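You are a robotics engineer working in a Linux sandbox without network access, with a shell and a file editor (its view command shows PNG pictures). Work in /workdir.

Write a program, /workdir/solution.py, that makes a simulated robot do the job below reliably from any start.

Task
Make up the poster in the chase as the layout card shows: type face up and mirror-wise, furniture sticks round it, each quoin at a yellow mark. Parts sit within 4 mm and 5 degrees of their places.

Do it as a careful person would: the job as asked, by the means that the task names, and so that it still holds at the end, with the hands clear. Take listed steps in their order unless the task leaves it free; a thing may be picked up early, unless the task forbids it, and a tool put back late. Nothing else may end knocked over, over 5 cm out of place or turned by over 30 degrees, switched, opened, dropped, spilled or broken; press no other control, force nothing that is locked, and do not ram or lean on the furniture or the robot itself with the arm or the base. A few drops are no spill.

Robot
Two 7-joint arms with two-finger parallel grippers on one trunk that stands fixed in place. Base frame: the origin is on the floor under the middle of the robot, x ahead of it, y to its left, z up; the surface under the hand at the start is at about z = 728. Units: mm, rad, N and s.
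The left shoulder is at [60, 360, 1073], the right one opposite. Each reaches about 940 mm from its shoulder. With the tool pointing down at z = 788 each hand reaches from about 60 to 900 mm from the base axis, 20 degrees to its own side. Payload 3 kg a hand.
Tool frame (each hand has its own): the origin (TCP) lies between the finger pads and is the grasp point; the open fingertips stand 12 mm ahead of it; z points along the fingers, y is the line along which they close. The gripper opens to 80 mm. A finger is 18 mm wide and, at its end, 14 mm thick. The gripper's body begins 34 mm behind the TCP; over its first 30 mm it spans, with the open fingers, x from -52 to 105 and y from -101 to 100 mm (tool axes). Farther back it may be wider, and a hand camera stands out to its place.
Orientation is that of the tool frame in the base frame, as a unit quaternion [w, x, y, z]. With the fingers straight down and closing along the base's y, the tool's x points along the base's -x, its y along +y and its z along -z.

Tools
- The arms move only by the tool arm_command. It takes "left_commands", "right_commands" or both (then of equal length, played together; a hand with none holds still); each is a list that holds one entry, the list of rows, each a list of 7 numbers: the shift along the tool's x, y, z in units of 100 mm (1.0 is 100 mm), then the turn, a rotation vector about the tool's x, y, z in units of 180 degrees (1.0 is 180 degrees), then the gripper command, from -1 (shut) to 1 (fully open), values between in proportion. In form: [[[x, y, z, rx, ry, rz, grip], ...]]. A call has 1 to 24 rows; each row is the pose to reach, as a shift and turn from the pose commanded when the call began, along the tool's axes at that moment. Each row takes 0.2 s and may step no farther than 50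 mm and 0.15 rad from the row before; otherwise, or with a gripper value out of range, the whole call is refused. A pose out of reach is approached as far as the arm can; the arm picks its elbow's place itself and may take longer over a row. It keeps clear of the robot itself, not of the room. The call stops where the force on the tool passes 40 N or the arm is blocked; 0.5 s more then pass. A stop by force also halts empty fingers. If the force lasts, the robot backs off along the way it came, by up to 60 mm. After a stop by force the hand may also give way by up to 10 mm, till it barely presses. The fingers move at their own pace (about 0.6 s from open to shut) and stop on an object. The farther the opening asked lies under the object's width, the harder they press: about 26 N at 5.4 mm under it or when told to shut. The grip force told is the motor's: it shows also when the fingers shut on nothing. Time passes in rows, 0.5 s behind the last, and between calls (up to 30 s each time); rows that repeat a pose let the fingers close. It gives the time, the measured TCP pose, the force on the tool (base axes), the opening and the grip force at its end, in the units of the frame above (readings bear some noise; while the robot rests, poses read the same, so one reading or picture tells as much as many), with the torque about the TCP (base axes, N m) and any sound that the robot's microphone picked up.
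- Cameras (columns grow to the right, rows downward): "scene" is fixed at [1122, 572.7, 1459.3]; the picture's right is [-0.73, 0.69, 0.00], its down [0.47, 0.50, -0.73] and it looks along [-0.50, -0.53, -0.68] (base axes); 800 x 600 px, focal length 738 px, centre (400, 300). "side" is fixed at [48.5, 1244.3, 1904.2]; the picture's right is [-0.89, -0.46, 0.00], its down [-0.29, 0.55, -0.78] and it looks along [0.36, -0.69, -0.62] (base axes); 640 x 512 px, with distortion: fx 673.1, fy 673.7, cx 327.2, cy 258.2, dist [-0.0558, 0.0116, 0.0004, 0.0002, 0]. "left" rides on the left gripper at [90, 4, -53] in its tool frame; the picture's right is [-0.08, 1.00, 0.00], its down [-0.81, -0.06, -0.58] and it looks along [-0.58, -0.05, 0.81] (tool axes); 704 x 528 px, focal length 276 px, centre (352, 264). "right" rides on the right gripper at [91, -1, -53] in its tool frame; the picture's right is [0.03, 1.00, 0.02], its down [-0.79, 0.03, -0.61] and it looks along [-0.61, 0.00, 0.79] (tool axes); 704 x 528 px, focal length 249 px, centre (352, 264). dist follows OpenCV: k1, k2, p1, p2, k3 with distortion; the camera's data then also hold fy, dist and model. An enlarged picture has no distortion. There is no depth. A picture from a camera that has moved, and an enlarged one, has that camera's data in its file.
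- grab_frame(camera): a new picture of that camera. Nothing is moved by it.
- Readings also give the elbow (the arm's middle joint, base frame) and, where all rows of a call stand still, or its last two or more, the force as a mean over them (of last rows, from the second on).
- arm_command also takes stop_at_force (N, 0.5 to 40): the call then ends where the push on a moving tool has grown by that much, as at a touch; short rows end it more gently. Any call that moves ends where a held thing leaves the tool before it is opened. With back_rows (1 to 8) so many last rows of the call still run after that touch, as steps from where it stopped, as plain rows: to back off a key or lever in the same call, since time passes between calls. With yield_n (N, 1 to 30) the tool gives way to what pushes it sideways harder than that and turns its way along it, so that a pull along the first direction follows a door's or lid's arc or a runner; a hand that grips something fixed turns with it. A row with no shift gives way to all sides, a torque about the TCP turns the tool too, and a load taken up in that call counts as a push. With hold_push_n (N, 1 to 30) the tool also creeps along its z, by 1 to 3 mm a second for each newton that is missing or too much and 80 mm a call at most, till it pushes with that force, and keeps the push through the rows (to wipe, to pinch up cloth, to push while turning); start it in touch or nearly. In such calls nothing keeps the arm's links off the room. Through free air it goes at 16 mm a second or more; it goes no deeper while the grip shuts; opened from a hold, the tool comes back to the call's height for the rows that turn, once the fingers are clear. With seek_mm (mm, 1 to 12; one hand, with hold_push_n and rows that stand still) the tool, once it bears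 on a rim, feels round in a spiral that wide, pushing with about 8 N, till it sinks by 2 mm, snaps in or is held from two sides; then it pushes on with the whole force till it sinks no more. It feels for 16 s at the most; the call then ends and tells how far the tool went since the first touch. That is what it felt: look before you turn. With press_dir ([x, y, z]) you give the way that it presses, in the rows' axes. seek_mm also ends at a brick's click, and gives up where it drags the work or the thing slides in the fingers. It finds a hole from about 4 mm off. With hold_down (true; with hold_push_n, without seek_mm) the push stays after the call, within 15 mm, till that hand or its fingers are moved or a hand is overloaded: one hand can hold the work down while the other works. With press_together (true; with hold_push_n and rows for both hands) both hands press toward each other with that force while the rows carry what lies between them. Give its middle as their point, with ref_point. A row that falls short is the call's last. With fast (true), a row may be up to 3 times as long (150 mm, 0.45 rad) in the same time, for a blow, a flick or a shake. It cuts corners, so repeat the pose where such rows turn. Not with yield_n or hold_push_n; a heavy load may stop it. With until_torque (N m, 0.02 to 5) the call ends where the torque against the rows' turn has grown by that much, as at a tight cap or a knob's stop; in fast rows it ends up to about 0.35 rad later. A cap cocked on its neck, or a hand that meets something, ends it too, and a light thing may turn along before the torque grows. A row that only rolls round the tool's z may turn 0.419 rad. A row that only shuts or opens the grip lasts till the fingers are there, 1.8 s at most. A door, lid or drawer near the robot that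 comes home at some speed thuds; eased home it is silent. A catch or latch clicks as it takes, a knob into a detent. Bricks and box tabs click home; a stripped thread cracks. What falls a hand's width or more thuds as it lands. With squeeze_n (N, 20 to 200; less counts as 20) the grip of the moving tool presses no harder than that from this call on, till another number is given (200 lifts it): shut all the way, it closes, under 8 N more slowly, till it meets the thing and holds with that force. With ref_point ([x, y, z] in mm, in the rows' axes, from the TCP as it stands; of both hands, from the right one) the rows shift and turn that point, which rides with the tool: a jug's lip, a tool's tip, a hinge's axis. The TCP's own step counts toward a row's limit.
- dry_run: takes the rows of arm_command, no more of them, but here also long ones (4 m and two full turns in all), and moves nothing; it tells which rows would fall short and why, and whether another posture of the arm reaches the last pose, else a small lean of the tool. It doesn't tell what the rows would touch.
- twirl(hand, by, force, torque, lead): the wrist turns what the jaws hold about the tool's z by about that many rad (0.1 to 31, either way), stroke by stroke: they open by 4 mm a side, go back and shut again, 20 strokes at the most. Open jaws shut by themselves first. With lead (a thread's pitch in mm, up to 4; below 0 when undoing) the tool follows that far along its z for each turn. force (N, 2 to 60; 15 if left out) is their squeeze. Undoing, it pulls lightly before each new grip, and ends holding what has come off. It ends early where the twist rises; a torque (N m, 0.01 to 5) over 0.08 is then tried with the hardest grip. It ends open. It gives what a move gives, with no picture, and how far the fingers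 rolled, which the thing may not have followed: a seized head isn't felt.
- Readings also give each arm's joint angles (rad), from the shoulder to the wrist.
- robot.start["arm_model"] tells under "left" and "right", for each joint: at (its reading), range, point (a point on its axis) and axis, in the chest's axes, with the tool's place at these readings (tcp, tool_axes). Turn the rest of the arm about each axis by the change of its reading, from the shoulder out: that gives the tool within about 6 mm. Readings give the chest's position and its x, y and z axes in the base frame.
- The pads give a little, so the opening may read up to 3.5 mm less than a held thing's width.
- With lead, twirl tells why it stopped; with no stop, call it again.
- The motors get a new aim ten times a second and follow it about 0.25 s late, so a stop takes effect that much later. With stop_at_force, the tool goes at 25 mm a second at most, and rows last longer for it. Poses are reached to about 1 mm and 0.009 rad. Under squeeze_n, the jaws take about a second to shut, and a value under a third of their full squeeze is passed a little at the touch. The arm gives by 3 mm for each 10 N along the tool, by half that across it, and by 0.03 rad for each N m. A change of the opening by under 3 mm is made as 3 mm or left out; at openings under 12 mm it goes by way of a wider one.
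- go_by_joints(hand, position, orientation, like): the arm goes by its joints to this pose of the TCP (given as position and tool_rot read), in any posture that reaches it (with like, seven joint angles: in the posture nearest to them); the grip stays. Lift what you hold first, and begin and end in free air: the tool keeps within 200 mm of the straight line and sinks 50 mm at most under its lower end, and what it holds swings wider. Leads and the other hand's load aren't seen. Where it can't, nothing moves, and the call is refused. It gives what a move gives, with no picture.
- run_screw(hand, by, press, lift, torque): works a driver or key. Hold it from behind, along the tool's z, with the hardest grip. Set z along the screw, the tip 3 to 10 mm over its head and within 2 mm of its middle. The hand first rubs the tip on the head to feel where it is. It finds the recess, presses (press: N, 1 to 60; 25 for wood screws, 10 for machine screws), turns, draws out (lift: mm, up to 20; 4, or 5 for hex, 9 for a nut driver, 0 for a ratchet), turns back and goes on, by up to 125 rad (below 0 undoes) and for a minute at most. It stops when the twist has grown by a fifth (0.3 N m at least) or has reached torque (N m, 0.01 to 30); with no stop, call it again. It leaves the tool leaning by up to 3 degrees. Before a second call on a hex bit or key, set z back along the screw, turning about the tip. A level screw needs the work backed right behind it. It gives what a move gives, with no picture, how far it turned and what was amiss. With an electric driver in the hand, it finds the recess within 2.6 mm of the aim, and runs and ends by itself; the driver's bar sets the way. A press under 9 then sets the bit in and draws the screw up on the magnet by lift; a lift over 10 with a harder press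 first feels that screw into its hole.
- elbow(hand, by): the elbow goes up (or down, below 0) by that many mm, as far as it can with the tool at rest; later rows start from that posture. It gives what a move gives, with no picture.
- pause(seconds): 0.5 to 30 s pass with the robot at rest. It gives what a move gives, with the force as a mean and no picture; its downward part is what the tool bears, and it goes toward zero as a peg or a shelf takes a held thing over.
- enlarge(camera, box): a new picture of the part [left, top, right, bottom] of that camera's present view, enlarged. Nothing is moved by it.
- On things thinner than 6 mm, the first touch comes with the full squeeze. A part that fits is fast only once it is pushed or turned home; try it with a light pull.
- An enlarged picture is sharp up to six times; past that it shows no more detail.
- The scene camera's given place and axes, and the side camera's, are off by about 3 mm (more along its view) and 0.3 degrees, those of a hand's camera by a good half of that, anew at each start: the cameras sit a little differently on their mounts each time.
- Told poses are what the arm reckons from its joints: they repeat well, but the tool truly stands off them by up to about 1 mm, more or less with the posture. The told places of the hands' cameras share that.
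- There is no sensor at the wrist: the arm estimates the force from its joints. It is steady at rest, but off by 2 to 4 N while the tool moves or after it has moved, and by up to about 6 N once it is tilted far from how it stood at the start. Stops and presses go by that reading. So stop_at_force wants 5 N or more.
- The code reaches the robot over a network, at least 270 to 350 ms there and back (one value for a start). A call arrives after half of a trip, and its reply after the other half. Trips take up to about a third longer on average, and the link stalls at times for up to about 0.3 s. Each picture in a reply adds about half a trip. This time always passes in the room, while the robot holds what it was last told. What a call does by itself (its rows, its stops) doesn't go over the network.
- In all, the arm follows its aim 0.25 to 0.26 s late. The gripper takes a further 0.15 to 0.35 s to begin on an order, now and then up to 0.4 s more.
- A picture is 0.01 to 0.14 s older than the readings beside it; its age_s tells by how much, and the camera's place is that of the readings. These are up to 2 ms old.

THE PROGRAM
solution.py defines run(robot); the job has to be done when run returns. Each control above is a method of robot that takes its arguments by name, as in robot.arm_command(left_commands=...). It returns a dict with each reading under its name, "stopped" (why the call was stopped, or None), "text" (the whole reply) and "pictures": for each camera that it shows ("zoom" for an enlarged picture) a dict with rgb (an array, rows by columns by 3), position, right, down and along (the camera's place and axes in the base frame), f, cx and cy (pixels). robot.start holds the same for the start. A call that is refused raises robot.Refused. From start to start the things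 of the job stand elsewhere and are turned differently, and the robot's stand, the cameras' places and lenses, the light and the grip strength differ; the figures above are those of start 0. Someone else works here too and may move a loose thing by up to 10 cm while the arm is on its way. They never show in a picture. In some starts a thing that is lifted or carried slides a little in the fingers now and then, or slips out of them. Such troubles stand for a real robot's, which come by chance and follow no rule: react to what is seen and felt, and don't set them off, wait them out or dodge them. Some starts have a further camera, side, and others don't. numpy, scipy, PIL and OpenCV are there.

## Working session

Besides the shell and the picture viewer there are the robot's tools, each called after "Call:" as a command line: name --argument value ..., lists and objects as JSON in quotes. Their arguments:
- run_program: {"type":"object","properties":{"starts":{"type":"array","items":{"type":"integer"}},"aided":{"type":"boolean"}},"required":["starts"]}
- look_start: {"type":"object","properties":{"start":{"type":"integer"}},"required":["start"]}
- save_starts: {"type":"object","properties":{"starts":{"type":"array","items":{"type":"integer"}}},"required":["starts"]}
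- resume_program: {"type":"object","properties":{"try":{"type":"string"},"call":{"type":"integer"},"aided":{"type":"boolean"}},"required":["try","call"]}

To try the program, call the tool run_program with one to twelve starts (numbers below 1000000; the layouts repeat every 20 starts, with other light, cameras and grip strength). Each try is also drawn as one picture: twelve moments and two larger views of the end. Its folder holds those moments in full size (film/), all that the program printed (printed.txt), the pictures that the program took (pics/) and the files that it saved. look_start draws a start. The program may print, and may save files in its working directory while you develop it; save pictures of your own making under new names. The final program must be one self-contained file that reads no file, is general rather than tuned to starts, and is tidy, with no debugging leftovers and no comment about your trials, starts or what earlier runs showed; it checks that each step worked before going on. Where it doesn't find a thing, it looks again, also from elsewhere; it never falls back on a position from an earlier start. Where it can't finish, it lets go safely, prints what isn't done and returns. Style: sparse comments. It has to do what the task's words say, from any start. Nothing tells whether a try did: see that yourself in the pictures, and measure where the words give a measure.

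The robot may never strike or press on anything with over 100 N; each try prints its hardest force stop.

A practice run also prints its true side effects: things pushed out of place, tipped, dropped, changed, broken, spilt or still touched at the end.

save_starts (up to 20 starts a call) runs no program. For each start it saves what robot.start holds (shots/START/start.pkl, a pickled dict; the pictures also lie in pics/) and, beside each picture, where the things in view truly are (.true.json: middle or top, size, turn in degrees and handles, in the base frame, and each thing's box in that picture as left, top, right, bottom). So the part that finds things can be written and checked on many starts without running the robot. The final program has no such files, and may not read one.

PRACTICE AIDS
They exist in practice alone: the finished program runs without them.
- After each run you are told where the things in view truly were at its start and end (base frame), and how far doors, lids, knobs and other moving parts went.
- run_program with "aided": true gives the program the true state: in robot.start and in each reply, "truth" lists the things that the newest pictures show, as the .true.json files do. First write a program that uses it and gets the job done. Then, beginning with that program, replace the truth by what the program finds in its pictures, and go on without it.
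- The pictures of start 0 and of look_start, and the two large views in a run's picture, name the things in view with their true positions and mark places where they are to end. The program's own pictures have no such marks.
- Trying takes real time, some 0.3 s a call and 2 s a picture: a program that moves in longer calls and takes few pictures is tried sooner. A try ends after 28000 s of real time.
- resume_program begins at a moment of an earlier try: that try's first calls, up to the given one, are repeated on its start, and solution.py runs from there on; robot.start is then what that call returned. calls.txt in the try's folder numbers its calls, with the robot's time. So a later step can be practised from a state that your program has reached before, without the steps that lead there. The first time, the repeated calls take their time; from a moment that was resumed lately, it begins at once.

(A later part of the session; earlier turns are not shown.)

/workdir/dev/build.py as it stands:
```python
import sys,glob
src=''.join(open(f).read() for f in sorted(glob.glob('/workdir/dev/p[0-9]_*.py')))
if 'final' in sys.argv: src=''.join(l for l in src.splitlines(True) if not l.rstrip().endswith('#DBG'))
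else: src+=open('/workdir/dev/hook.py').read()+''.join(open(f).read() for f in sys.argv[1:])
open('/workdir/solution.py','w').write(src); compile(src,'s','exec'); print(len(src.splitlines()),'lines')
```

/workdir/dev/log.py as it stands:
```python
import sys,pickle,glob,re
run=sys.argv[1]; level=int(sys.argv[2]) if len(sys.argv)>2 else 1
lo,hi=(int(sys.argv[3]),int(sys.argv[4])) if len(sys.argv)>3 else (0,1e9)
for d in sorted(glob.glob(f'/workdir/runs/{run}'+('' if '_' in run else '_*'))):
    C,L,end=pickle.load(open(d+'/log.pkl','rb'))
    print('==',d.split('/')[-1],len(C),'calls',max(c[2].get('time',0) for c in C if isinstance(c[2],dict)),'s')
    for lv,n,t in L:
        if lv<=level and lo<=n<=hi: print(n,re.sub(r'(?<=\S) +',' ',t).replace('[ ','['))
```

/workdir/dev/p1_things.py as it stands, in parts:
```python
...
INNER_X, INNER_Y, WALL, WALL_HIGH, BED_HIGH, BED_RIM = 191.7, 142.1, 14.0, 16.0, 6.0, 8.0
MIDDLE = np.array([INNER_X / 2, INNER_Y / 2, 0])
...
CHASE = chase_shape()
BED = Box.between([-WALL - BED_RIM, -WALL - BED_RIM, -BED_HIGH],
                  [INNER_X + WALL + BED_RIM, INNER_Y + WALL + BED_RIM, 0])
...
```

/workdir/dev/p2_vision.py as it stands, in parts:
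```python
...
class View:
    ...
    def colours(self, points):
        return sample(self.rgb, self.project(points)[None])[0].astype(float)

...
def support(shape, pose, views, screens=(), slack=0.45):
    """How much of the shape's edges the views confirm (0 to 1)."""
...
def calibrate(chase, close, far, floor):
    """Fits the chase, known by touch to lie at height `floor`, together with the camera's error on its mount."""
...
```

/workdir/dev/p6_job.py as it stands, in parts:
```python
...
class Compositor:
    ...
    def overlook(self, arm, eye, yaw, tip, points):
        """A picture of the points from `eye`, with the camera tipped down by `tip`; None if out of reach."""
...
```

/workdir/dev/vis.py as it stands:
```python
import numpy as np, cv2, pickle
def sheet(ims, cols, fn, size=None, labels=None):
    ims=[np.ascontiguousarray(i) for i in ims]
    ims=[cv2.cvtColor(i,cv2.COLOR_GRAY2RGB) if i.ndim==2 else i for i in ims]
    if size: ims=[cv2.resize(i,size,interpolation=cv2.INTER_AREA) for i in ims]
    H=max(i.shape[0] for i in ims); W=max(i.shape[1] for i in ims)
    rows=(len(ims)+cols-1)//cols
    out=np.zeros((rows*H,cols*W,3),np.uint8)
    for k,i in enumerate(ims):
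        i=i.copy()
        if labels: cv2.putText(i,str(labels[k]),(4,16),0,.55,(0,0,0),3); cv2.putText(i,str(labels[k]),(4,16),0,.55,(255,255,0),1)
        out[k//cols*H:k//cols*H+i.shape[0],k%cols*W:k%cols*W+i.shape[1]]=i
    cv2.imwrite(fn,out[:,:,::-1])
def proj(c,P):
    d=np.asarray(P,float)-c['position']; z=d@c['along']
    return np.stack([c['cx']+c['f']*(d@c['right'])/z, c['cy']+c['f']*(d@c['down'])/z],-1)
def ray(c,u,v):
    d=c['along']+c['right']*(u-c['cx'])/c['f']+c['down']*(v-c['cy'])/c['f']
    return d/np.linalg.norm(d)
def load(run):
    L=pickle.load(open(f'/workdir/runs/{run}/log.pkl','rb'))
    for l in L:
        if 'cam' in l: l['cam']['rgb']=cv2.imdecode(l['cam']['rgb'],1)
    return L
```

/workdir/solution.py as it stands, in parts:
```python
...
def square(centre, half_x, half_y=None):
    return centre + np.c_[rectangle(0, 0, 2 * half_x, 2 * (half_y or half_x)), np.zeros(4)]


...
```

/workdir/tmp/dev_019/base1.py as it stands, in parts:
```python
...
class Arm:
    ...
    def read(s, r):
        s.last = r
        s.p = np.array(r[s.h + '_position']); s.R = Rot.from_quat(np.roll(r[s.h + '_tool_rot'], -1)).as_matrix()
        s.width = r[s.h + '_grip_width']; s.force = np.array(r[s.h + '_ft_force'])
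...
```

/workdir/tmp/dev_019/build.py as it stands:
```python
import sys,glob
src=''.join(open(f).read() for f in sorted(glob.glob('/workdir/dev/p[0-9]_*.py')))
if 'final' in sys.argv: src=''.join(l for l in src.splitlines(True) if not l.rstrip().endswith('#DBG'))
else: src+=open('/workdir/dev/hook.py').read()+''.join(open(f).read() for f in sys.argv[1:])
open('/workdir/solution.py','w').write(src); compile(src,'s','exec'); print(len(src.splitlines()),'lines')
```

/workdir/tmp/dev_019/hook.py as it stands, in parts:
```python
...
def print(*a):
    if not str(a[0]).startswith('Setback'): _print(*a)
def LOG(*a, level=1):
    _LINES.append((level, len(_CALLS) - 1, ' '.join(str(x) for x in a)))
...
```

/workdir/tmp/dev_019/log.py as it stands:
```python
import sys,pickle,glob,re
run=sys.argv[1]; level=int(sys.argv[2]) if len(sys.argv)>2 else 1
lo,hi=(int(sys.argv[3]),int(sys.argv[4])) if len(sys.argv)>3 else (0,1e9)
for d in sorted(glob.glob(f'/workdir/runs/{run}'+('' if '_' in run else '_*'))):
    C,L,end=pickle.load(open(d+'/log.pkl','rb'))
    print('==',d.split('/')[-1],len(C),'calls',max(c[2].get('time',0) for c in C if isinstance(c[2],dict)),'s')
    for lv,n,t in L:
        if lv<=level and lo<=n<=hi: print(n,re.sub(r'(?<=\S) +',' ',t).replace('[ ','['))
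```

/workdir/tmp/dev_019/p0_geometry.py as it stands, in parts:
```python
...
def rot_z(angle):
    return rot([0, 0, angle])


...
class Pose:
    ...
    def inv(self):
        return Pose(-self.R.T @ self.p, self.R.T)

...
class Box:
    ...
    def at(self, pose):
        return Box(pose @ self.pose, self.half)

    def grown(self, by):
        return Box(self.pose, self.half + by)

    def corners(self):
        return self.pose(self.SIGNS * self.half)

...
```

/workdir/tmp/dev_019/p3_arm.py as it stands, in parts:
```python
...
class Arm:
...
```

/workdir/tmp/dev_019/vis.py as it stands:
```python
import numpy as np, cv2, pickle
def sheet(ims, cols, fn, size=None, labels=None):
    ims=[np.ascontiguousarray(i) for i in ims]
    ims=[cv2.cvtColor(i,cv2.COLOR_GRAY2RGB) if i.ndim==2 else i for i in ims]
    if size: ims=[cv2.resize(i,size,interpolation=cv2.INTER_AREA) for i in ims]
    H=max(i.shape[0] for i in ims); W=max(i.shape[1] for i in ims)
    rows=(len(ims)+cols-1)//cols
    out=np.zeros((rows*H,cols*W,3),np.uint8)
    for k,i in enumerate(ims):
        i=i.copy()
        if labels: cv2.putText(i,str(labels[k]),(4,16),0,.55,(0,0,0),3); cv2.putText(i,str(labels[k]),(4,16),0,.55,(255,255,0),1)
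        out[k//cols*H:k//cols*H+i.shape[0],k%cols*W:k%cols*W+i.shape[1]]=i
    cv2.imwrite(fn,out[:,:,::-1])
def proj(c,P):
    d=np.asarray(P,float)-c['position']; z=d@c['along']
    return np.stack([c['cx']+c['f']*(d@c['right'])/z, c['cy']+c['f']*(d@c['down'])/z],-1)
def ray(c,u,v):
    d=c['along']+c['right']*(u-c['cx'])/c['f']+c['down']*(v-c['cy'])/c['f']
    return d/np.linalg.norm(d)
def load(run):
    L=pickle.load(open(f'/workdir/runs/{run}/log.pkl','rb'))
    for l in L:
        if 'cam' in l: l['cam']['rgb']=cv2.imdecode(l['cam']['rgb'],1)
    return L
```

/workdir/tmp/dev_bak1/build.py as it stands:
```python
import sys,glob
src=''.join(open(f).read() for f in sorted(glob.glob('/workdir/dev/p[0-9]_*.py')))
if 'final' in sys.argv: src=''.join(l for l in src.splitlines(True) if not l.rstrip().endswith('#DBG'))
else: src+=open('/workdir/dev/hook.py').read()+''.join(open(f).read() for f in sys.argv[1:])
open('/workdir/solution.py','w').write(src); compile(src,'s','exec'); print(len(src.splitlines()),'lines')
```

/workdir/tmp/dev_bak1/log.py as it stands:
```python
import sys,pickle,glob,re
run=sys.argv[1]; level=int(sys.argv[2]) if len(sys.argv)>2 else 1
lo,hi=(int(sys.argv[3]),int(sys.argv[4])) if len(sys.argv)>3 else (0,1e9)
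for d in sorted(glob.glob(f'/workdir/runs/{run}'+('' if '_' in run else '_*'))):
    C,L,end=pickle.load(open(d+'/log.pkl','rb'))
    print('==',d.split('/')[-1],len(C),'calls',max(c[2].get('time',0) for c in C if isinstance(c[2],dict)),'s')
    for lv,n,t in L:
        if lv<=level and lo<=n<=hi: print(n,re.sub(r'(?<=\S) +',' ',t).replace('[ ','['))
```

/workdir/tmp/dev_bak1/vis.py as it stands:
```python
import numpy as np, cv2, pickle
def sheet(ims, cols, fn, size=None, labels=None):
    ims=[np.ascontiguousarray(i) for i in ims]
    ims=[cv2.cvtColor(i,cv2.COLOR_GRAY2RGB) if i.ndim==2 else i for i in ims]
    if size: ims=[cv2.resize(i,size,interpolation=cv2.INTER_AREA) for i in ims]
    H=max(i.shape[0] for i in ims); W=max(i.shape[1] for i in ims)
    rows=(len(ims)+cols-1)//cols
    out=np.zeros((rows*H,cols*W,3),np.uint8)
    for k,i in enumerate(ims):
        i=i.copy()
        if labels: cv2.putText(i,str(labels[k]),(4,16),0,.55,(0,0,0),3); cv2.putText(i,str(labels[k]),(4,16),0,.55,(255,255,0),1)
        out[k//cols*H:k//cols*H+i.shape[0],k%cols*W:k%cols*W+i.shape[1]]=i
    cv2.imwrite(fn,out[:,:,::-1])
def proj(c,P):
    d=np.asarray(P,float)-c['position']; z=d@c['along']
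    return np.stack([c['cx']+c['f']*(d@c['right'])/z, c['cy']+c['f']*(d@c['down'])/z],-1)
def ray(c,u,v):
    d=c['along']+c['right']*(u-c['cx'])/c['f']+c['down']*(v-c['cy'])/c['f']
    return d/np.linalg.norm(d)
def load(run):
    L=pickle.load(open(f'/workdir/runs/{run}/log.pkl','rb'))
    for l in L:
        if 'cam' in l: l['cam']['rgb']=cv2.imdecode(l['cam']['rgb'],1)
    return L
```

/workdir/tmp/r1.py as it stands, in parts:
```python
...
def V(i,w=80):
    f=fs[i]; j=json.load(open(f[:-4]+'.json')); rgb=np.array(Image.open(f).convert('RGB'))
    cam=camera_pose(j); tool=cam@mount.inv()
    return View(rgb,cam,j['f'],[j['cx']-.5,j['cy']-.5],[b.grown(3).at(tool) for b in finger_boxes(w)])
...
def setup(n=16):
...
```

```bash
cd /workdir && ls runs | cut -c1-3 | uniq -c | tr '\n' ' '; ls runs/*/log.pkl | wc -l; grep -n "DBG" dev/p6_job.py | cut -c1-220; d=$(ls -d runs/036_* | head -1); python3 dev/log.py ${d#runs/} 3 | grep -A14 "foot stick" | head -24 | cut -c1-220
```

```text
      1 002       1 003       1 004       1 005      12 006       3 007       1 008       4 009       6 010       2 011       2 012       2 013       4 014       8 015       8 016       8 017       4 018       4 019       1 020      12 021       3 022       3 023       1 024       1 025       8 026      12 027      12 028      12 029      12 030       3 031       1 032       6 033       8 034       4 035       6 036      12 037      12 038 137
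49:            LOG("unwind", arm.name, arm.joints)  #DBG
90:        LOG("chase", score, pose and pose.p, level=2)  #DBG
100:            LOG("card", score, pose and pose.p, level=2)  #DBG
134:        LOG("calibrated", arm.name, "%.2f %.2f" % (floor, floor - middle[2]), bench.chase.p, correction.p, 1000 * rotvec(correction.R), "%.2f" % support(CHASE, bench.chase, close), len(close))  #DBG
183:        LOG("   gripped", arm.width - grasp.width, arm.pose.p - tool.p, level=2)  #DBG
205:        LOG("   hold %.2f" % score, len(rated), (arm.pose.inv() @ pose).p - arm.hold.p, 100 * rotvec((arm.pose.inv() @ pose).R @ arm.hold.R.T), level=1 if score < 0.75 or norm(pose.p - arm.pose(arm.hold.p)) > 2.5 els
243:            LOG("   entry", (entry.p - goal.p) @ bench.chase.R, "gap %.1f height %.1f" % (gap, height), level=2)  #DBG
249:            LOG("   caught", aside, arm.pose(arm.hold.p) - entry.p)  #DBG
279:        LOG("   aside", part.shape.kind, up, pose and pose.p)  #DBG
307:            LOG("   handover", tool.p - (giver.pose @ giver.hold @ second.tool).p)  #DBG
329:        LOG("   slide", part.shape.kind, goal.p - part.pose.p, "press", press, "short %.1f" % short, yaw_and_lean(path[0])[1])  #DBG
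370:        LOG("   found", len(visits), part.pose and ("%.2f" % part.belief, part.pose.p - bench.table * Z, part.pose.R[2]))  #DBG
435:        LOG(slot.name, arm.name, "short %.1f" % short, grasp.tool.p, part.pose.p.round(), level=2)  #DBG
438:        LOG("   set", slot.name, part.pose and (bench.chase.inv()(part.pose.p) - slot.packed.p), part.pose and "%.3f" % part.off(goal)[1], level=2)  #DBG
477:            if not isinstance(mishap, Setback): LOG("BUG", __import__("traceback").format_exc()); print("BUG")  #DBG
479:            LOG("SETBACK", str(mishap)[:90])  #DBG
490:            LOG("CHORE", chore[0].__name__, [getattr(a, "name", None) or a.shape.kind for a in chore[1:]], self.tries[chore], level=1 + (chore[0] == self.fill and self.tries[chore] == 1))  #DBG
503:        LOG("open", left)  #DBG
311 CHORE fill ['foot stick'] 1
311 foot stick right short 0.0 [-55. 0. 13.2] [606. -461. 740.]
316    refresh narrow [0.96 0.96] 0.91 [0.08 0.31 -0.31]
320    gripped -0.8000000000000007 [0.2 -0.37 0.47]
322    play right None [-1.47 0.19 -1.41] [-0.01 -0. -0. ]
323    hold 0.93 44 [-0.05 0.19 2.09] [0.24 3.57 -0.13]
323    chase [-0.07 0.38 -0.36] 0.89
323    entry [1.42 -3.5 0.01] gap 2.1 height 8.8
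332    chase [0.26 -0.09 0. ] 0.94
332    refresh rule [0.85 0.8 ] 0.75 [0.49 -0.1 0.5 ]
332    refresh R [0.85 0.84] 0.69 [0.16 0.33 0.18]
332    refresh P [0.91 0.92] 0.66 [-0.27 -0.13 0.34]
332    refresh star [0.85 0.87] 0.38 [0.64 0.12 0.07]
332    refresh E [0.92 0.92] 0.64 [0.4 0.12 0.1 ]
332    refresh L [0.91 0.92] 0.75 [0.15 0.1 0.09]
332    refresh A [0.91 0.91] 0.57 [0.33 0.2 0.04]
--
332    set foot stick [1.75 -0.49 0.44] 0.000
332 CHORE fill ['right stick'] 1
332 right stick right short 0.0 [55. 0. 11.2] [802. -283. 740.]
334    refresh narrow [0.96 0.96] 0.92 [-0.03 0.01 -0.26]
338    gripped -0.5999999999999996 [-0.4 -0.3 0.83]
341    hold 0.91 42 [-0.07 -0.15 0.87] [0.02 1.57 0.38]
341    chase [-0.28 0.15 0.1 ] 0.92
```

```bash
cd /workdir && cat > tmp/r2.py <<'EOF'
exec(open('dev/ds.py').read())
rows=[]
for d in sorted(glob.glob('runs/0[23]*/log.pkl')):
    if int(d[5:8])<24: continue
    C,L,end=pickle.load(open(d,'rb'))
    if not end['chase']: continue
    ch=Pose(*end['chase']); ent=None
    for lv,n,s in L:
        if 'entry' in s: ent=s.split('gap')[1]
        if s.strip().startswith('set '+sys.argv[1]):
            h=C[n][1]['camera']; r=C[n][2]; t=ch.inv()@Pose(r[h+'_position'],Rotation.from_quat(np.roll(r[h+'_tool_rot'],-1)).as_matrix())
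            rows.append((t.p[0].round(),t.p[1].round(),h,t.R[:,0].round(1),ent,s.split('stick')[1],d[5:-8])); break
for r in sorted(rows,key=lambda r:r[:2]): print(*r)
EOF
python3 tmp/r2.py "foot stick"
```

```text
Traceback (most recent call last):
  File "/workdir/tmp/r2.py", line 11, in <module>
    h=C[n][1]['camera']; r=C[n][2]; t=ch.inv()@Pose(r[h+'_position'],Rotation.from_quat(np.roll(r[h+'_tool_rot'],-1)).as_matrix())
                                                    ~^^^^^^^^^^^^^^^
KeyError: 'right_position'
```

```bash
cd /workdir && sed -i "s/r=C\[n\]\[2\]/r=C[n-1][2]/" tmp/r2.py && python3 tmp/r2.py "foot stick"
```

```text
39.0 24.0 left [-1.  -0.   0.2]  2.0 height 9.2  [ 1.15 -0.46  0.76] 0.003 027_start89
40.0 24.0 left [-1.   0.   0.2]  2.0 height 9.3  [-0.24 -2.65  0.51] 0.005 026_start69
40.0 24.0 right [-1.  -0.   0.1]  2.1 height 9.3  [-1.04 -0.28  0.51] 0.002 027_start99
40.0 24.0 right [-1.   0.   0.1]  2.1 height 9.5  [-0.63 -1.51  0.48] 0.003 031_start37719
40.0 25.0 right [-1.   0.   0.1]  2.0 height 10.3  [-0.87 -1.18  0.38] 0.001 033_start119
143.0 24.0 right [ 1.  -0.   0.1]  2.2 height 9.3  [ 2.03 -0.89  0.63] 0.003 033_start2215
144.0 23.0 right [ 1.  -0.   0.1]  2.2 height 9.3  [ 2.27 -0.59  0.53] 0.004 027_start95
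144.0 24.0 right [ 1.  -0.   0.1]  2.0 height 9.5  [ 2.81 -1.12  0.76] 0.001 026_start68
144.0 24.0 right [ 1.  -0.   0.1]  2.1 height 9.2  [ 2.13 -0.95  0.45] 0.000 027_start81
144.0 24.0 right [1.  0.  0.1]  2.1 height 9.0  [ 2.08 -0.64  0.54] 0.005 027_start86
144.0 24.0 right [1.  0.  0.1]  2.0 height 9.7  [ 2.84 -1.68  0.7 ] 0.009 027_start92
144.0 24.0 right [1.  0.  0.1]  2.0 height 9.4  [ 2.21 -0.81  0.59] 0.002 033_start105
144.0 24.0 right [ 1.  -0.   0.1]  2.1 height 9.5  [ 2.43 -0.91  0.83] 0.005 033_start113
144.0 24.0 right [1.  0.  0.1]  2.0 height 8.8  [ 3.16 -0.77  0.47] 0.007 035_start2215
144.0 25.0 right [1.  0.  0.1]  2.0 height 9.8  [ 3.23 -1.19  0.35] 0.000 026_start70
144.0 25.0 right [1.  0.  0.1]  2.0 height 9.8  [ 1.35 -1.64  0.34] 0.011 027_start80
145.0 23.0 right [1.  0.  0.1]  2.1 height 9.6  [ 2.78 -2.2   0.76] 0.011 034_start2215
145.0 24.0 right [ 1.  -0.   0.1]  2.0 height 9.0  [ 1.99 -0.68  0.6 ] 0.001 026_start78
145.0 24.0 right [1.  0.  0.1]  2.0 height 9.7  [ 1.71 -1.07  0.28] 0.000 027_start84
145.0 24.0 right [ 1.  -0.   0.1]  2.1 height 9.4  [ 2.56 -1.03  0.3 ] 0.001 034_start102
145.0 24.0 right [ 1.  -0.   0.1]  2.1 height 9.7  [ 1.66 -1.15  0.48] 0.003 034_start106
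145.0 24.0 right [ 1.  -0.   0.1]  2.0 height 9.4  [ 2.98 -0.73  0.53] 0.003 035_start105
145.0 24.0 right [ 1.  -0.   0.1]  2.1 height 9.7  [ 2.21 -0.74  0.81] 0.007 035_start113
145.0 24.0 right [ 1.  -0.   0.1]  2.1 height 9.4  [ 2.31 -0.74  0.41] 0.004 035_start26610
145.0 24.0 right [1.  0.  0.1]  2.2 height 9.7  [ 2.   -1.33  0.46] 0.001 036_start110
145.0 24.0 right [ 1.  -0.   0.1]  2.0 height 9.4  [ 1.47 -1.04  0.63] 0.004 036_start113
145.0 25.0 right [1.  0.  0.1]  2.0 height 9.6  [ 1.81 -1.01  0.57] 0.009 027_start77
145.0 25.0 right [ 1.  -0.   0.1]  2.0 height 9.6  [ 2.74 -0.51  0.57] 0.003 027_start82
145.0 25.0 right [ 1.  -0.   0.1]  2.1 height 9.4  [ 1.86 -0.81  0.45] 0.002 027_start83
145.0 25.0 right [ 1.  -0.   0.1]  2.1 height 9.5  [ 2.32 -0.29  0.93] 0.001 027_start85
145.0 25.0 right [ 1.  -0.   0.1]  2.0 height 9.5  [ 2.   -0.59  0.5 ] 0.003 031_start2215
145.0 25.0 right [1.  0.  0.1]  2.0 height 9.4  [ 2.39 -1.11  0.36] 0.001 031_start26610
145.0 25.0 right [1.  0.  0.1]  2.0 height 9.5  [ 1.71 -1.12  0.44] 0.002 034_start110
145.0 25.0 right [ 1.  -0.   0.1]  2.1 height 9.7  [ 1.92 -1.19  0.46] 0.000 034_start26610
145.0 25.0 right [ 1.  -0.   0.1]  2.1 height 8.8  [ 1.75 -0.49  0.44] 0.000 036_start102
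145.0 25.0 right [ 1.  -0.   0.1]  2.1 height 9.8  [ 3.17 -0.84  0.54] 0.002 036_start106
145.0 25.0 right [1.  0.  0.1]  2.1 height 9.1  [ 2.16 -0.36  0.62] 0.001 036_start2215
145.0 25.0 right [ 1.  -0.   0.1]  2.2 height 9.9  [ 2.22 -0.88  0.4 ] 0.001 036_start26610
145.0 26.0 right [ 1.  -0.   0.1]  2.1 height 10.0  [ 2.32 -1.24  0.45] 0.000 033_start26610
146.0 23.0 right [ 1.  -0.  -0.1]  2.1 height 17.1  [ 0.04 -0.67  0.08] 0.002 033_start106
146.0 24.0 right [1.  0.  0.1]  2.0 height 8.7  [ 2.63 -0.78  0.55] 0.002 026_start66
146.0 24.0 right [ 1.  -0.   0.1]  2.0 height 9.9  [ 3.71 -0.44  0.87] 0.003 026_start67
146.0 25.0 right [ 1.  -0.   0.1]  2.1 height 9.4  [ 2.81 -0.92  0.58] 0.001 026_start77
146.0 25.0 right [ 1.  -0.   0.1]  2.0 height 9.1  [ 1.71 -0.62  0.9 ] 0.002 034_start113
147.0 24.0 right [1.  0.  0.1]  2.1 height 9.0  [ 2.7  -0.93  0.45] 0.007 026_start75
147.0 24.0 right [1.  0.  0.1]  2.0 height 7.9  [ 3.84 -0.67  0.53] 0.004 034_start119
148.0 24.0 right [ 1.   0.  -0.1]  2.1 height 16.1  [-0.05 -0.69  0.31] 0.005 034_start105
```

```bash
cd /workdir && sed -i "s/s.split('stick')\[1\]/s.split(sys.argv[1])[1]/; s/for r in sorted(rows,key=lambda r:r\[:2\]): print(\*r)/import collections,re\nG=collections.defaultdict(list)\nfor r in rows:\n    v=[float(x) for x in re.findall(r'-?\\\\d+\\\\.?\\\\d*',r[4]+r[5])]\n    G[round(r[0]\/15)*15,round(r[1]\/15)*15,tuple((r[3][:2].round()+0).tolist())].append(v[:4] if len(v)>3 else v[:2]+[np.nan]*2)\nfor k,v in sorted(G.items()): print(k,len(v),np.nanmean(v,0),np.nanmin(v,0),np.nanmax(v,0))/" tmp/r2.py && for s in "right stick" "rule" "head stick" "left stick" "foot stick"; do echo "== $s"; python3 tmp/r2.py "$s"; done
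```

```text
== right stick
(165, 15, (0.0, -1.0)) 46 [ 1.07  6.18  1.58 -1.33] [ 0.8   4.9   1.05 -1.77] [ 1.1   7.4   2.14 -0.41]
(165, 15, (0.0, 1.0)) 1 [ 0.8   6.5   1.78 -0.88] [ 0.8   6.5   1.78 -0.88] [ 0.8   6.5   1.78 -0.88]
== rule
(30, 75, (-1.0, 0.0)) 4 [ 2.08  7.68  0.03 -0.65] [ 2.    4.6  -0.06 -0.83] [ 2.2  10.7   0.17 -0.54]
(90, 75, (-1.0, 0.0)) 1 [2.1 8.6 0.6 0. ] [ 2.1  8.6  0.6 -0. ] [ 2.1  8.6  0.6 -0. ]
(90, 75, (1.0, 0.0)) 42 [ 2.06  8.9   0.83 -0.35] [ 2.    7.5   0.45 -1.3 ] [ 2.2  13.    1.22 -0.03]
== head stick
(90, 135, (-1.0, 0.0)) 11 [ 2.    9.57  0.55 -0.59] [ 2.    8.9   0.09 -1.84] [ 2. 10.  1.  0.]
(90, 135, (1.0, 0.0)) 22 [ 2.    9.61  1.04 -0.31] [ 2.    5.8  -0.29 -1.11] [ 2.1  10.6   1.79  0.07]
(120, 135, (1.0, 0.0)) 2 [ 2.    7.6   1.65 -0.67] [ 2.    7.5   1.53 -1.3 ] [ 2.    7.7   1.76 -0.03]
(135, 135, (1.0, 0.0)) 10 [ 2.02  9.18  1.52 -0.32] [ 2.    6.9   0.93 -0.64] [ 2.2  12.5   2.55  0.16]
(150, 135, (1.0, 0.0)) 2 [ 2.    7.1   1.44 -0.9 ] [ 2.    6.7   1.37 -0.92] [ 2.    7.5   1.5  -0.88]
== left stick
(15, 75, (0.0, -1.0)) 34 [ 1.5   9.79  0.55 -0.28] [ 1.5   7.4  -0.01 -1.96] [ 1.5  10.7   2.74  0.43]
(15, 75, (0.0, 1.0)) 11 [ 1.5  10.    0.4   0.53] [ 1.5   9.   -0.03 -0.08] [ 1.5  11.    1.43  1.25]
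(15, 105, (0.0, 1.0)) 1 [1.1  7.5  0.56 0.18] [1.1  7.5  0.56 0.18] [1.1  7.5  0.56 0.18]
== foot stick
(45, 30, (-1.0, 0.0)) 5 [ 2.04  9.52 -0.33 -1.22] [ 2.    9.2  -1.04 -2.65] [ 2.1  10.3   1.15 -0.28]
(150, 30, (1.0, 0.0)) 42 [ 2.06  9.75  2.24 -0.91] [ 2.    7.9  -0.05 -2.2 ] [ 2.2  17.1   3.84 -0.29]
```

```bash
cd /workdir && cat > dev/x_resume.py <<'EOF'

_feel=Arm.feel
def _cal(s,arm,views):
    b=s.bench; middle,close=b.chase(MIDDLE),[]
    for turn in (0,1.4,2.8):
        yaw=b.chase.yaw+np.pi/2-arm.side*turn
        close.append(s.overlook(arm,middle+rot_z(yaw)@[-75,0,165],yaw,0.1,BED.grown(12).at(b.chase).corners()))
    close=[v for v in close if v]
    chase,corr=calibrate(b.chase,close,views,733.2)
    b.chase,b.table,arm.correction=chase,chase.p[2]-BED_HIGH,arm.correction@corr
    LOG('cal',corr.p,support(CHASE,chase,close))
    if arm.name=='left':
        for sl in s.slots[:16]:
            next(p for p in b.parts if p.shape is sl.shape and not p.pose).pose=b.chase@sl.packed
        s.in_doubt=True
    arm.grey[:]=np.median([v.colours(b.chase([[183,y,0] for y in range(30,120,10)])) for v in close],(0,1))
Compositor.calibrate=_cal
_MOST=330
EOF
python3 dev/build.py dev/x_resume.py; sed -n 338,346p runs/038_start37839/calls.txt
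```

```text
1848 lines
338 745.5 s arm_command
339 746.9 s arm_command
340 748.5 s arm_command
341 748.8 s enlarge
342 755.2 s arm_command
343 756.4 s arm_command
344 756.7 s enlarge
345 759.0 s arm_command
346 759.4 s enlarge
```

Call:
resume_program --try "038_start37839" --call 343 --aided true

```text
start 37839: the program crashed; ended at 757 s after 0 calls; force stops 0; side effects: none; picture: runs/039_start37839/film.png
truly, at the start (base frame, mm): wide furniture stick middle [506.0, -236.0, 735.0], turned -91.0 degrees; wide furniture stick middle [636.0, -299.0, 735.0], turned -98.0 degrees; poster letter t middle [610.0, 205.0, 739.0], turned 110.0 degrees; poster letter n middle [667.0, 342.0, 739.0], turned -129.0 degrees; poster letter i middle [421.0, -280.0, 739.0], turned -3.0 degrees; poster letter r middle [523.0, 340.0, 739.0], turned 90.0 degrees; poster letter p middle [449.0, 351.0, 739.0], turned -106.0 degrees; star ornament middle [448.0, -88.0, 739.0], turned 62.0 degrees; poster letter e middle [651.0, 151.0, 739.0], turned 96.0 degrees; poster letter l middle [730.0, 202.0, 739.0], turned -30.0 degrees; poster letter a middle [497.0, 169.0, 739.0], turned 75.0 degrees; poster letter s middle [559.0, 263.0, 739.0], turned 26.0 degrees; thick brass rule middle [587.0, -292.0, 739.0], turned -109.0 degrees; narrow furniture stick middle [545.0, -297.0, 735.0], turned -105.0 degrees; narrow furniture stick middle [690.0, -325.0, 735.0], turned -77.0 degrees; poster quoin middle [468.0, 242.0, 736.0], turned 66.0 degrees
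truly, at the end (base frame, mm): wide furniture stick middle [519.0, 79.0, 741.0], turned 28.0 degrees; wide furniture stick middle [610.0, 36.0, 741.0], turned -62.0 degrees; poster letter t middle [556.0, 70.0, 745.0], turned -62.0 degrees; poster letter n middle [570.0, 43.0, 745.0], turned -62.0 degrees; poster letter i middle [582.0, 21.0, 745.0], turned 118.0 degrees; poster letter r middle [593.0, 0.0, 745.0], turned -62.0 degrees; poster letter p middle [607.0, -27.0, 745.0], turned -62.0 degrees; star ornament middle [512.0, 50.0, 745.0], turned -62.0 degrees; poster letter e middle [524.0, 27.0, 745.0], turned -62.0 degrees; poster letter l middle [536.0, 4.0, 745.0], turned -62.0 degrees; poster letter a middle [550.0, -22.0, 745.0], turned -63.0 degrees; poster letter s middle [564.0, -50.0, 745.0], turned -63.0 degrees; thick brass rule middle [560.0, 10.0, 745.0], turned 117.0 degrees; narrow furniture stick middle [514.0, -13.0, 749.0], turned 117.0 degrees; narrow furniture stick middle [591.0, -60.0, 741.0], turned 28.0 degrees; poster quoin middle [502.0, -21.0, 742.0], turned -62.0 degrees
CRASH
Traceback (most recent call last):
  File "solution.py", line 1827, in run
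    b = _JOB[0].bench
        ~~~~^^^
IndexError: list index out of range
```

```bash
cd /workdir && cat >> dev/x_resume.py <<'EOF'
_init2=Compositor.__init__
def _init3(s,robot):
    st=dict(robot.pause(seconds=0.5)); st['pictures']={n:robot.grab_frame(camera=n)['pictures'][n] for n in ('left','right')}
    robot.start=st; _init2(s,robot)
Compositor.__init__=_init3
EOF
python3 dev/build.py dev/x_resume.py; python3 dev/log.py 039_start37839 1 | tail -5
```

```text
1853 linesTraceback (most recent call last):
  File "/workdir/dev/log.py", line 5, in <module>
    C,L,end=pickle.load(open(d+'/log.pkl','rb'))
                        ~~~~^^^^^^^^^^^^^^^^^^^
FileNotFoundError: [Errno 2] No such file or directory: '/workdir/runs/039_start37839/log.pkl'
```

Call:
resume_program --try "038_start37839" --call 343 --aided true

```text
start 37839: the program ran to its end; ended at 1536 s after 248 calls; force stops 0; side effects: none; picture: runs/040_start37839/film.png
truly, at the start (base frame, mm): wide furniture stick middle [506.0, -236.0, 735.0], turned -91.0 degrees; wide furniture stick middle [636.0, -299.0, 735.0], turned -98.0 degrees; poster letter t middle [610.0, 205.0, 739.0], turned 110.0 degrees; poster letter n middle [667.0, 342.0, 739.0], turned -129.0 degrees; poster letter i middle [421.0, -280.0, 739.0], turned -3.0 degrees; poster letter r middle [523.0, 340.0, 739.0], turned 90.0 degrees; poster letter p middle [449.0, 351.0, 739.0], turned -106.0 degrees; star ornament middle [448.0, -88.0, 739.0], turned 62.0 degrees; poster letter e middle [651.0, 151.0, 739.0], turned 96.0 degrees; poster letter l middle [730.0, 202.0, 739.0], turned -30.0 degrees; poster letter a middle [497.0, 169.0, 739.0], turned 75.0 degrees; poster letter s middle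 [559.0, 263.0, 739.0], turned 26.0 degrees; thick brass rule middle [587.0, -292.0, 739.0], turned -109.0 degrees; narrow furniture stick middle [545.0, -297.0, 735.0], turned -105.0 degrees; narrow furniture stick middle [690.0, -325.0, 735.0], turned -77.0 degrees; poster quoin middle [468.0, 242.0, 736.0], turned 66.0 degrees
truly, at the end (base frame, mm): wide furniture stick middle [519.0, 79.0, 741.0], turned 28.0 degrees; wide furniture stick middle [610.0, 36.0, 741.0], turned -62.0 degrees; poster letter t middle [556.0, 70.0, 745.0], turned -62.0 degrees; poster letter n middle [570.0, 43.0, 745.0], turned -62.0 degrees; poster letter i middle [582.0, 21.0, 745.0], turned 118.0 degrees; poster letter r middle [593.0, 0.0, 745.0], turned -62.0 degrees; poster letter p middle [607.0, -27.0, 745.0], turned -62.0 degrees; star ornament middle [512.0, 50.0, 745.0], turned -62.0 degrees; poster letter e middle [524.0, 27.0, 745.0], turned -62.0 degrees; poster letter l middle [536.0, 4.0, 745.0], turned -62.0 degrees; poster letter a middle [550.0, -22.0, 745.0], turned -62.0 degrees; poster letter s middle [564.0, -50.0, 745.0], turned -62.0 degrees; thick brass rule middle [560.0, 10.0, 745.0], turned 117.0 degrees; narrow furniture stick middle [514.0, -13.0, 749.0], turned 117.0 degrees; narrow furniture stick middle [591.0, -60.0, 741.0], turned 28.0 degrees; poster quoin middle [502.0, -21.0, 742.0], turned -62.0 degrees
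Not done: foot stick, right stick
```

```bash
cd /workdir && python3 dev/log.py 040_start37839 1 | cut -c1-170 | head -90
```

```text
== 040_start37839 249 calls 1535.0 s
30 cal [-0.85 -1.88 -1.46] 0.770913439309804
38 cal [-1.78 0.03 -1.58] 0.726980722976671
38 CHORE inspect [] 1
44    refresh narrow [-0.02 -0.01] -0.04 None
44    refresh star [0.65 0.66] 0.35 [-0.52 -0.13 -0.29]
44    refresh L [0.64 0.65] 0.47 [-0.3 -0.41 -0.1 ]
44    refresh S [0.72 0.72] 0.67 [-0.19 -0.95 0. ]
44    refresh narrow [0. 0.] -0.04 None
44 CHORE hunt ['narrow'] 1
50    found 1 None
50    refresh rule [0.62 0.62] 0.51 [-0.39 -0.13 0.62]
50    refresh I [0.71 0.7 ] 0.47 [-0.2 -0.13 0.02]
50    refresh R [0.7 0.7] 0.49 [-0.24 -0.11 0.13]
50    refresh P [0.64 0.65] 0.48 [-0.14 0. 0.01]
50    refresh star [0.6 0.6] 0.37 [-0.33 -0.25 -0.01]
50    refresh E [0.65 0.65] 0.42 [-0.21 -0.18 -0. ]
50    refresh L [0.64 0.64] 0.53 [-0.31 -0.23 -0.12]
50    refresh A [0.67 0.68] 0.43 [-0.26 -0.02 -0.09]
50    refresh S [0.68 0.68] 0.59 [-0.1 -0.06 -0.21]
50 CHORE hunt ['narrow'] 1
56    found 1 None
56    refresh rule [0.61 0.63] 0.54 [0.42 0.15 0.01]
56    refresh P [0.71 0.72] 0.50 [0.04 -0.05 -0.32]
56    refresh L [0.62 0.61] 0.41 [0.06 0.22 -0.06]
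56    refresh A [0.71 0.71] 0.42 [0.07 0.14 -0.44]
56    refresh S [0.65 0.65] 0.57 [0.01 0.07 -0.37]
56    refresh wide [0.71 0.71] 0.67 [-0.09 -0.08 0.33]
56 CHORE hunt ['narrow'] 2
79    found 1 None
79    refresh rule [0.65 0.65] 0.53 [-0.33 -0.25 0.48]
79    refresh I [0.64 0.67] 0.45 [0.25 0.15 -0.11]
79    refresh R [0.64 0.65] 0.48 [-0.12 -0.22 0.16]
79    refresh P [0.62 0.61] 0.54 [-0.21 -0.17 0.16]
79    refresh star [0.6 0.6] 0.42 [-0.04 -0. 0.16]
79    refresh E [0.63 0.64] 0.43 [-0.03 -0.07 0.14]
79    refresh L [0.52 0.53] 0.39 None
79    refresh A [0.59 0.59] 0.42 [0.06 -0.2 0.15]
79    refresh S [0.63 0.65] 0.57 [0.04 -0.29 -0.16]
79 CHORE hunt ['L'] 1
85    found 1 ('0.66', array([536.2 , 4.04, 17.9 ]), array([0., 0., 1.]))
85    refresh rule [0.68 0.69] 0.49 [-0.11 0.01 0.67]
85    refresh P [0.68 0.67] 0.51 [0.12 0.13 0.19]
85    refresh star [0.62 0.63] 0.44 [0.32 -0.03 0.02]
85    refresh E [0.7 0.71] 0.49 [0.14 -0.01 0.01]
85    refresh L [0.59 0.59] 0.40 [-0.06 0. 0.3 ]
85    refresh A [0.66 0.67] 0.36 [-0.01 0.14 -0.01]
85    refresh S [0.66 0.68] 0.62 [0.2 0.02 -0.34]
85 CHORE hunt ['narrow'] 3
109    found 1 None
109    refresh rule [0.68 0.68] 0.64 [-0.13 -0.1 0.83]
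109    refresh I [0.71 0.72] 0.43 [-0.07 0.05 -0.09]
109    refresh star [0.66 0.67] 0.62 [-0.3 -0.12 -0.13]
109    refresh E [0.7 0.7] 0.42 [-0.17 -0.09 -0.06]
109    refresh L [0.59 0.59] 0.38 [-0.04 0.16 -0.14]
109    refresh A [0.7 0.7] 0.39 [-0.11 0.02 -0.13]
109    refresh S [0.69 0.69] 0.61 [-0.31 0.13 -0.17]
109 CHORE hunt ['narrow'] 4
133    found 1 None
133    refresh rule [0.66 0.66] 0.53 [-0.04 0.02 0.74]
133    refresh I [0.72 0.71] 0.46 [0. -0.06 0.07]
133    refresh P [0.63 0.66] 0.44 [-0.02 0.03 0.06]
133    refresh star [0.62 0.62] 0.45 [-0. 0.01 0.12]
133    refresh E [0.64 0.64] 0.42 [-0.09 0.03 0.13]
133    refresh L [0.63 0.64] 0.46 [-0.22 -0.16 0.04]
133    refresh A [0.66 0.67] 0.37 [-0.12 -0.13 -0.02]
133    refresh S [0.69 0.7 ] 0.60 [-0.03 0.01 -0.23]
133 CHORE hunt ['narrow'] 2
163    found 2 None
163    refresh rule [0.62 0.62] 0.47 [0.33 0.14 0.49]
163    refresh P [0.69 0.7 ] 0.38 [0.35 0.01 -0.14]
163    refresh L [0.67 0.67] 0.47 [0.22 0.16 0. ]
163    refresh S [0.67 0.67] 0.59 [0.22 0.12 -0.22]
163    refresh wide [0.71 0.71] 0.68 [-0.23 -0.05 0.43]
163    refresh I [0.65 0.65] 0.37 [0.33 -0.03 0.05]
163    refresh P [0.71 0.71] 0.49 [-0.04 -0.12 0.08]
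163    refresh star [0.64 0.64] 0.35 [0.28 0.21 -0.13]
163    refresh L [0.61 0.61] 0.44 [0.26 -0.01 0.08]
163    refresh S [0.72 0.72] 0.68 [-0.01 -0.18 0.07]
163 CHORE hunt ['narrow'] 3
193    found 2 None
193    refresh rule [0.63 0.62] 0.44 [-0.11 0.01 0.23]
193    refresh I [0.69 0.69] 0.37 [-0.17 0.03 -0.14]
193    refresh E [0.71 0.71] 0.43 [-0.1 0.01 -0.08]
193    refresh L [0.6 0.61] 0.46 [-0.22 0.04 -0.01]
193    refresh S [0.71 0.71] 0.61 [0.02 0.14 -0.57]
193    refresh wide [0.71 0.71] 0.67 [0.39 -0.11 0.26]
193    refresh rule [0.69 0.7 ] 0.65 [-0.34 -0.04 0.54]
193    refresh star [0.67 0.67] 0.40 [-0.05 -0.11 -0.23]
193    refresh L [0.61 0.61] 0.39 [0.18 0.1 0.09]
```

```bash
cd /workdir && cp tmp/solution_037.py solution.py && cat > tmp/r3.py <<'EOF'
__name__='x'; exec(open('tmp/r1.py').read())
c,b,P=setup(); m=b.chase(MIDDLE); patch=np.vstack([square(m,30),square(m,15)])
print({n:np.median([V(i).colours(patch) for i in r],(0,1)).tolist() for n,r in (('right',(10,11,12)),('left',(13,14,15)))})
EOF
g=$(python3 tmp/r3.py); echo $g; python3 - "$g" <<'EOF'
import sys,re
s=open('/workdir/dev/x_resume.py').read()
s=re.sub(r"arm.grey\[:\]=.*", "arm.grey[:]="+sys.argv[1]+"[arm.name]", s); open('/workdir/dev/x_resume.py','w').write(s)
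EOF
python3 dev/build.py dev/x_resume.py
```

```text
{'right': [111.0, 111.5, 112.0], 'left': [113.0, 111.5, 110.5]}
1853 lines
```

Call:
resume_program --try "038_start37839" --call 343 --aided true

```text
start 37839: the program ran to its end; ended at 1578 s after 311 calls; force stops 0; side effects: none; picture: runs/041_start37839/film.png
truly, at the start (base frame, mm): wide furniture stick middle [506.0, -236.0, 735.0], turned -91.0 degrees; wide furniture stick middle [636.0, -299.0, 735.0], turned -98.0 degrees; poster letter t middle [610.0, 205.0, 739.0], turned 110.0 degrees; poster letter n middle [667.0, 342.0, 739.0], turned -129.0 degrees; poster letter i middle [421.0, -280.0, 739.0], turned -3.0 degrees; poster letter r middle [523.0, 340.0, 739.0], turned 90.0 degrees; poster letter p middle [449.0, 351.0, 739.0], turned -106.0 degrees; star ornament middle [448.0, -88.0, 739.0], turned 62.0 degrees; poster letter e middle [651.0, 151.0, 739.0], turned 96.0 degrees; poster letter l middle [730.0, 202.0, 739.0], turned -30.0 degrees; poster letter a middle [497.0, 169.0, 739.0], turned 75.0 degrees; poster letter s middle [559.0, 263.0, 739.0], turned 26.0 degrees; thick brass rule middle [587.0, -292.0, 739.0], turned -109.0 degrees; narrow furniture stick middle [545.0, -297.0, 735.0], turned -105.0 degrees; narrow furniture stick middle [690.0, -325.0, 735.0], turned -77.0 degrees; poster quoin middle [468.0, 242.0, 736.0], turned 66.0 degrees
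truly, at the end (base frame, mm): wide furniture stick middle [519.0, 79.0, 741.0], turned 28.0 degrees; wide furniture stick middle [610.0, 36.0, 741.0], turned -62.0 degrees; poster letter t middle [556.0, 70.0, 745.0], turned -62.0 degrees; poster letter n middle [571.0, 43.0, 745.0], turned -62.0 degrees; poster letter i middle [582.0, 21.0, 745.0], turned 118.0 degrees; poster letter r middle [593.0, 0.0, 745.0], turned -62.0 degrees; poster letter p middle [607.0, -27.0, 745.0], turned -62.0 degrees; star ornament middle [512.0, 50.0, 745.0], turned -62.0 degrees; poster letter e middle [524.0, 27.0, 745.0], turned -62.0 degrees; poster letter l middle [537.0, 4.0, 745.0], turned -62.0 degrees; poster letter a middle [550.0, -22.0, 745.0], turned -62.0 degrees; poster letter s middle [564.0, -50.0, 745.0], turned -63.0 degrees; thick brass rule middle [560.0, 10.0, 745.0], turned 118.0 degrees; narrow furniture stick middle [515.0, -14.0, 749.0], turned 118.0 degrees; narrow furniture stick middle [591.0, -60.0, 741.0], turned 28.0 degrees; poster quoin middle [502.0, -21.0, 742.0], turned -62.0 degrees
Not done: foot stick
```

```bash
cd /workdir && python3 dev/log.py 041_start37839 1 | grep -v "refresh [^nq]" | cut -c1-170 | head -90
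```

```text
== 041_start37839 312 calls 1577.8 s
30 cal [-0.89 -1.73 -1.53] 0.7774439240907958
38 cal [-1.74 0.03 -1.6 ] 0.7393751842496417
38 CHORE inspect [] 1
44    refresh narrow [0.47 0.52] 0.44 None
44 CHORE hunt ['narrow'] 1
50    found 1 ('0.84', array([513.74, -13.35, 22.62]), array([0.1 , 0.01, 1. ]))
50 CHORE nudge ['left stick', 'wide'] 1
53    play left the force on the tool changed by as much as [-0.43 0.84 8.73] [0. -0. 0.]
53    slide wide [-0.23 1.39 0. ] press 3.2 short -0.9 [0. -0. 0.]
54    play left None [0.77 -2.03 3.4 ] [-0. -0. 0.]
55    play left None [-0.6 1.9 -3.5] [0. 0. 0.]
57 CHORE inspect [] 2
63 CHORE nudge ['sort L', 'L'] 1
66    play left the force on the tool changed by as much as [0.5 -0.27 9.1 ] [-0. 0. 0.]
66    slide L [1.23 1.61 0. ] press 3.2 short -0.5 [0. -0. 0.]
70 CHORE inspect [] 3
76 CHORE nudge ['sort star', 'star'] 1
79    play left the force on the tool changed by as much as [0.14 -0.63 10.32] [0. 0. -0.]
79    slide star [0.88 1.26 -0. ] press 3.2 short 0.7 [0. -0. 0.]
83 CHORE hunt ['star'] 1
89    found 1 ('0.84', array([512.64, 50.38, 17.43]), array([-0., 0., 1.]))
89 CHORE inspect [] 4
95 CHORE nudge ['sort star', 'star'] 2
98    play left the force on the tool changed by as much as [0.02 0.02 9.99] [-0. 0. -0.]
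98    slide star [0.79 1.23 -0. ] press 3.2 short 0.4 [0. -0. 0.]
102 CHORE inspect [] 5
108 CHORE nudge ['sort E', 'E'] 1
111    play left the force on the tool changed by as much as [0.18 -0.23 9.87] [0. 0. 0.]
111    slide E [0.9 1.4 -0. ] press 3.2 short 0.3 [0. -0. 0.]
115 CHORE inspect [] 6
121 CHORE nudge ['sort E', 'E'] 2
124    play left the force on the tool changed by as much as [0.15 0.23 10.11] [-0. 0. 0.]
124    slide E [0.75 1.34 -0. ] press 3.2 short 0.5 [0. -0. 0.]
128 CHORE inspect [] 7
134 CHORE nudge ['sort L', 'L'] 2
137    play left the force on the tool changed by as much as [0.37 -0.4 9.64] [-0. 0.01 -0. ]
137    slide L [0.48 1.73 -0. ] press 3.2 short 0.0 [0. -0. 0.]
141 CHORE inspect [] 8
147 CHORE nudge ['sort A', 'A'] 1
151    play right the force on the tool changed by as much as [0.48 0.15 9.8 ] [-0. -0. 0.01]
151    slide A [0.68 1.89 -0. ] press 3.2 short 0.2 [0. -0. 0.]
155 CHORE inspect [] 9
161 CHORE nudge ['sort A', 'A'] 2
164    play right the force on the tool changed by as much as [-0.02 -0.47 9.57] [0. -0. 0.]
164    slide A [0.41 2.09 -0. ] press 3.2 short -0.0 [0. -0. 0.]
166    play right None [-1.6 -0.2 -3.9] [-0. 0. -0.]
168 CHORE inspect [] 10
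174 CHORE nudge ['sort S', 'S'] 1
179    slide S [-0.94 1.79 -0. ] press 0 short 0.3 [0.31 0.16 -0. ]
183    refresh narrow [0.71 0.71] 0.68 [0.26 -1.08 -0.06]
183 CHORE inspect [] 11
190 CHORE nudge ['sort S', 'S'] 2
194    slide S [-0.94 1.8 0. ] press 0 short -0.2 [0.31 0.16 -0. ]
198    refresh narrow [0.68 0.68] 0.70 [0.47 -1.54 0.06]
198 CHORE inspect [] 12
205 CHORE nudge ['foot quoin', 'quoin'] 1
209    play right the force on the tool changed by as much as [-0.07 0.18 10.14] [-0. -0. -0.]
209    slide quoin [0.1 -0.39 -0. ] press 3.2 short 0.5 [-0.12 0.22 0. ]
213 CHORE inspect [] 13
219 CHORE nudge ['foot quoin', 'quoin'] 2
222    play right the force on the tool changed by as much as [-0.15 0.46 9.92] [0. 0. -0.]
222    slide quoin [0.13 -0.38 -0. ] press 3.2 short 0.3 [-0.12 0.22 0. ]
226 CHORE inspect [] 14
232 SETBACK no way to take hold of the narrow
232 CHORE hunt ['narrow'] 1
238    found 1 ('0.83', array([515.23, -14.22, 22.51]), array([0.09, -0.01, -1. ]))
238 CHORE inspect [] 15
244 CHORE fill ['foot stick'] 2
244 SETBACK no way to take hold of the narrow
244 CHORE hunt ['narrow'] 1
250    found 1 ('0.81', array([515.46, -13.97, 21.71]), array([0.1 , -0. , 0.99]))
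250 CHORE inspect [] 16
256 CHORE fill ['foot stick'] 3
256 SETBACK no way to take hold of the narrow
256 CHORE hunt ['narrow'] 1
262    found 1 ('0.80', array([515.45, -13.95, 21.68]), array([0.1 , -0. , -0.99]))
262 CHORE inspect [] 17
268 CHORE fill ['foot stick'] 4
268 SETBACK no way to take hold of the narrow
268 CHORE hunt ['narrow'] 1
274    found 1 ('0.83', array([515.23, -14.26, 22.51]), array([0.09, -0.01, -1. ]))
274 CHORE inspect [] 18
280 CHORE fill ['foot stick'] 5
280 SETBACK no way to take hold of the narrow
280 CHORE hunt ['narrow'] 1
286    found 1 ('0.80', array([515.42, -13.98, 21.73]), array([0.1 , -0. , -0.99]))
286 CHORE inspect [] 19
310 open ['foot stick']
```

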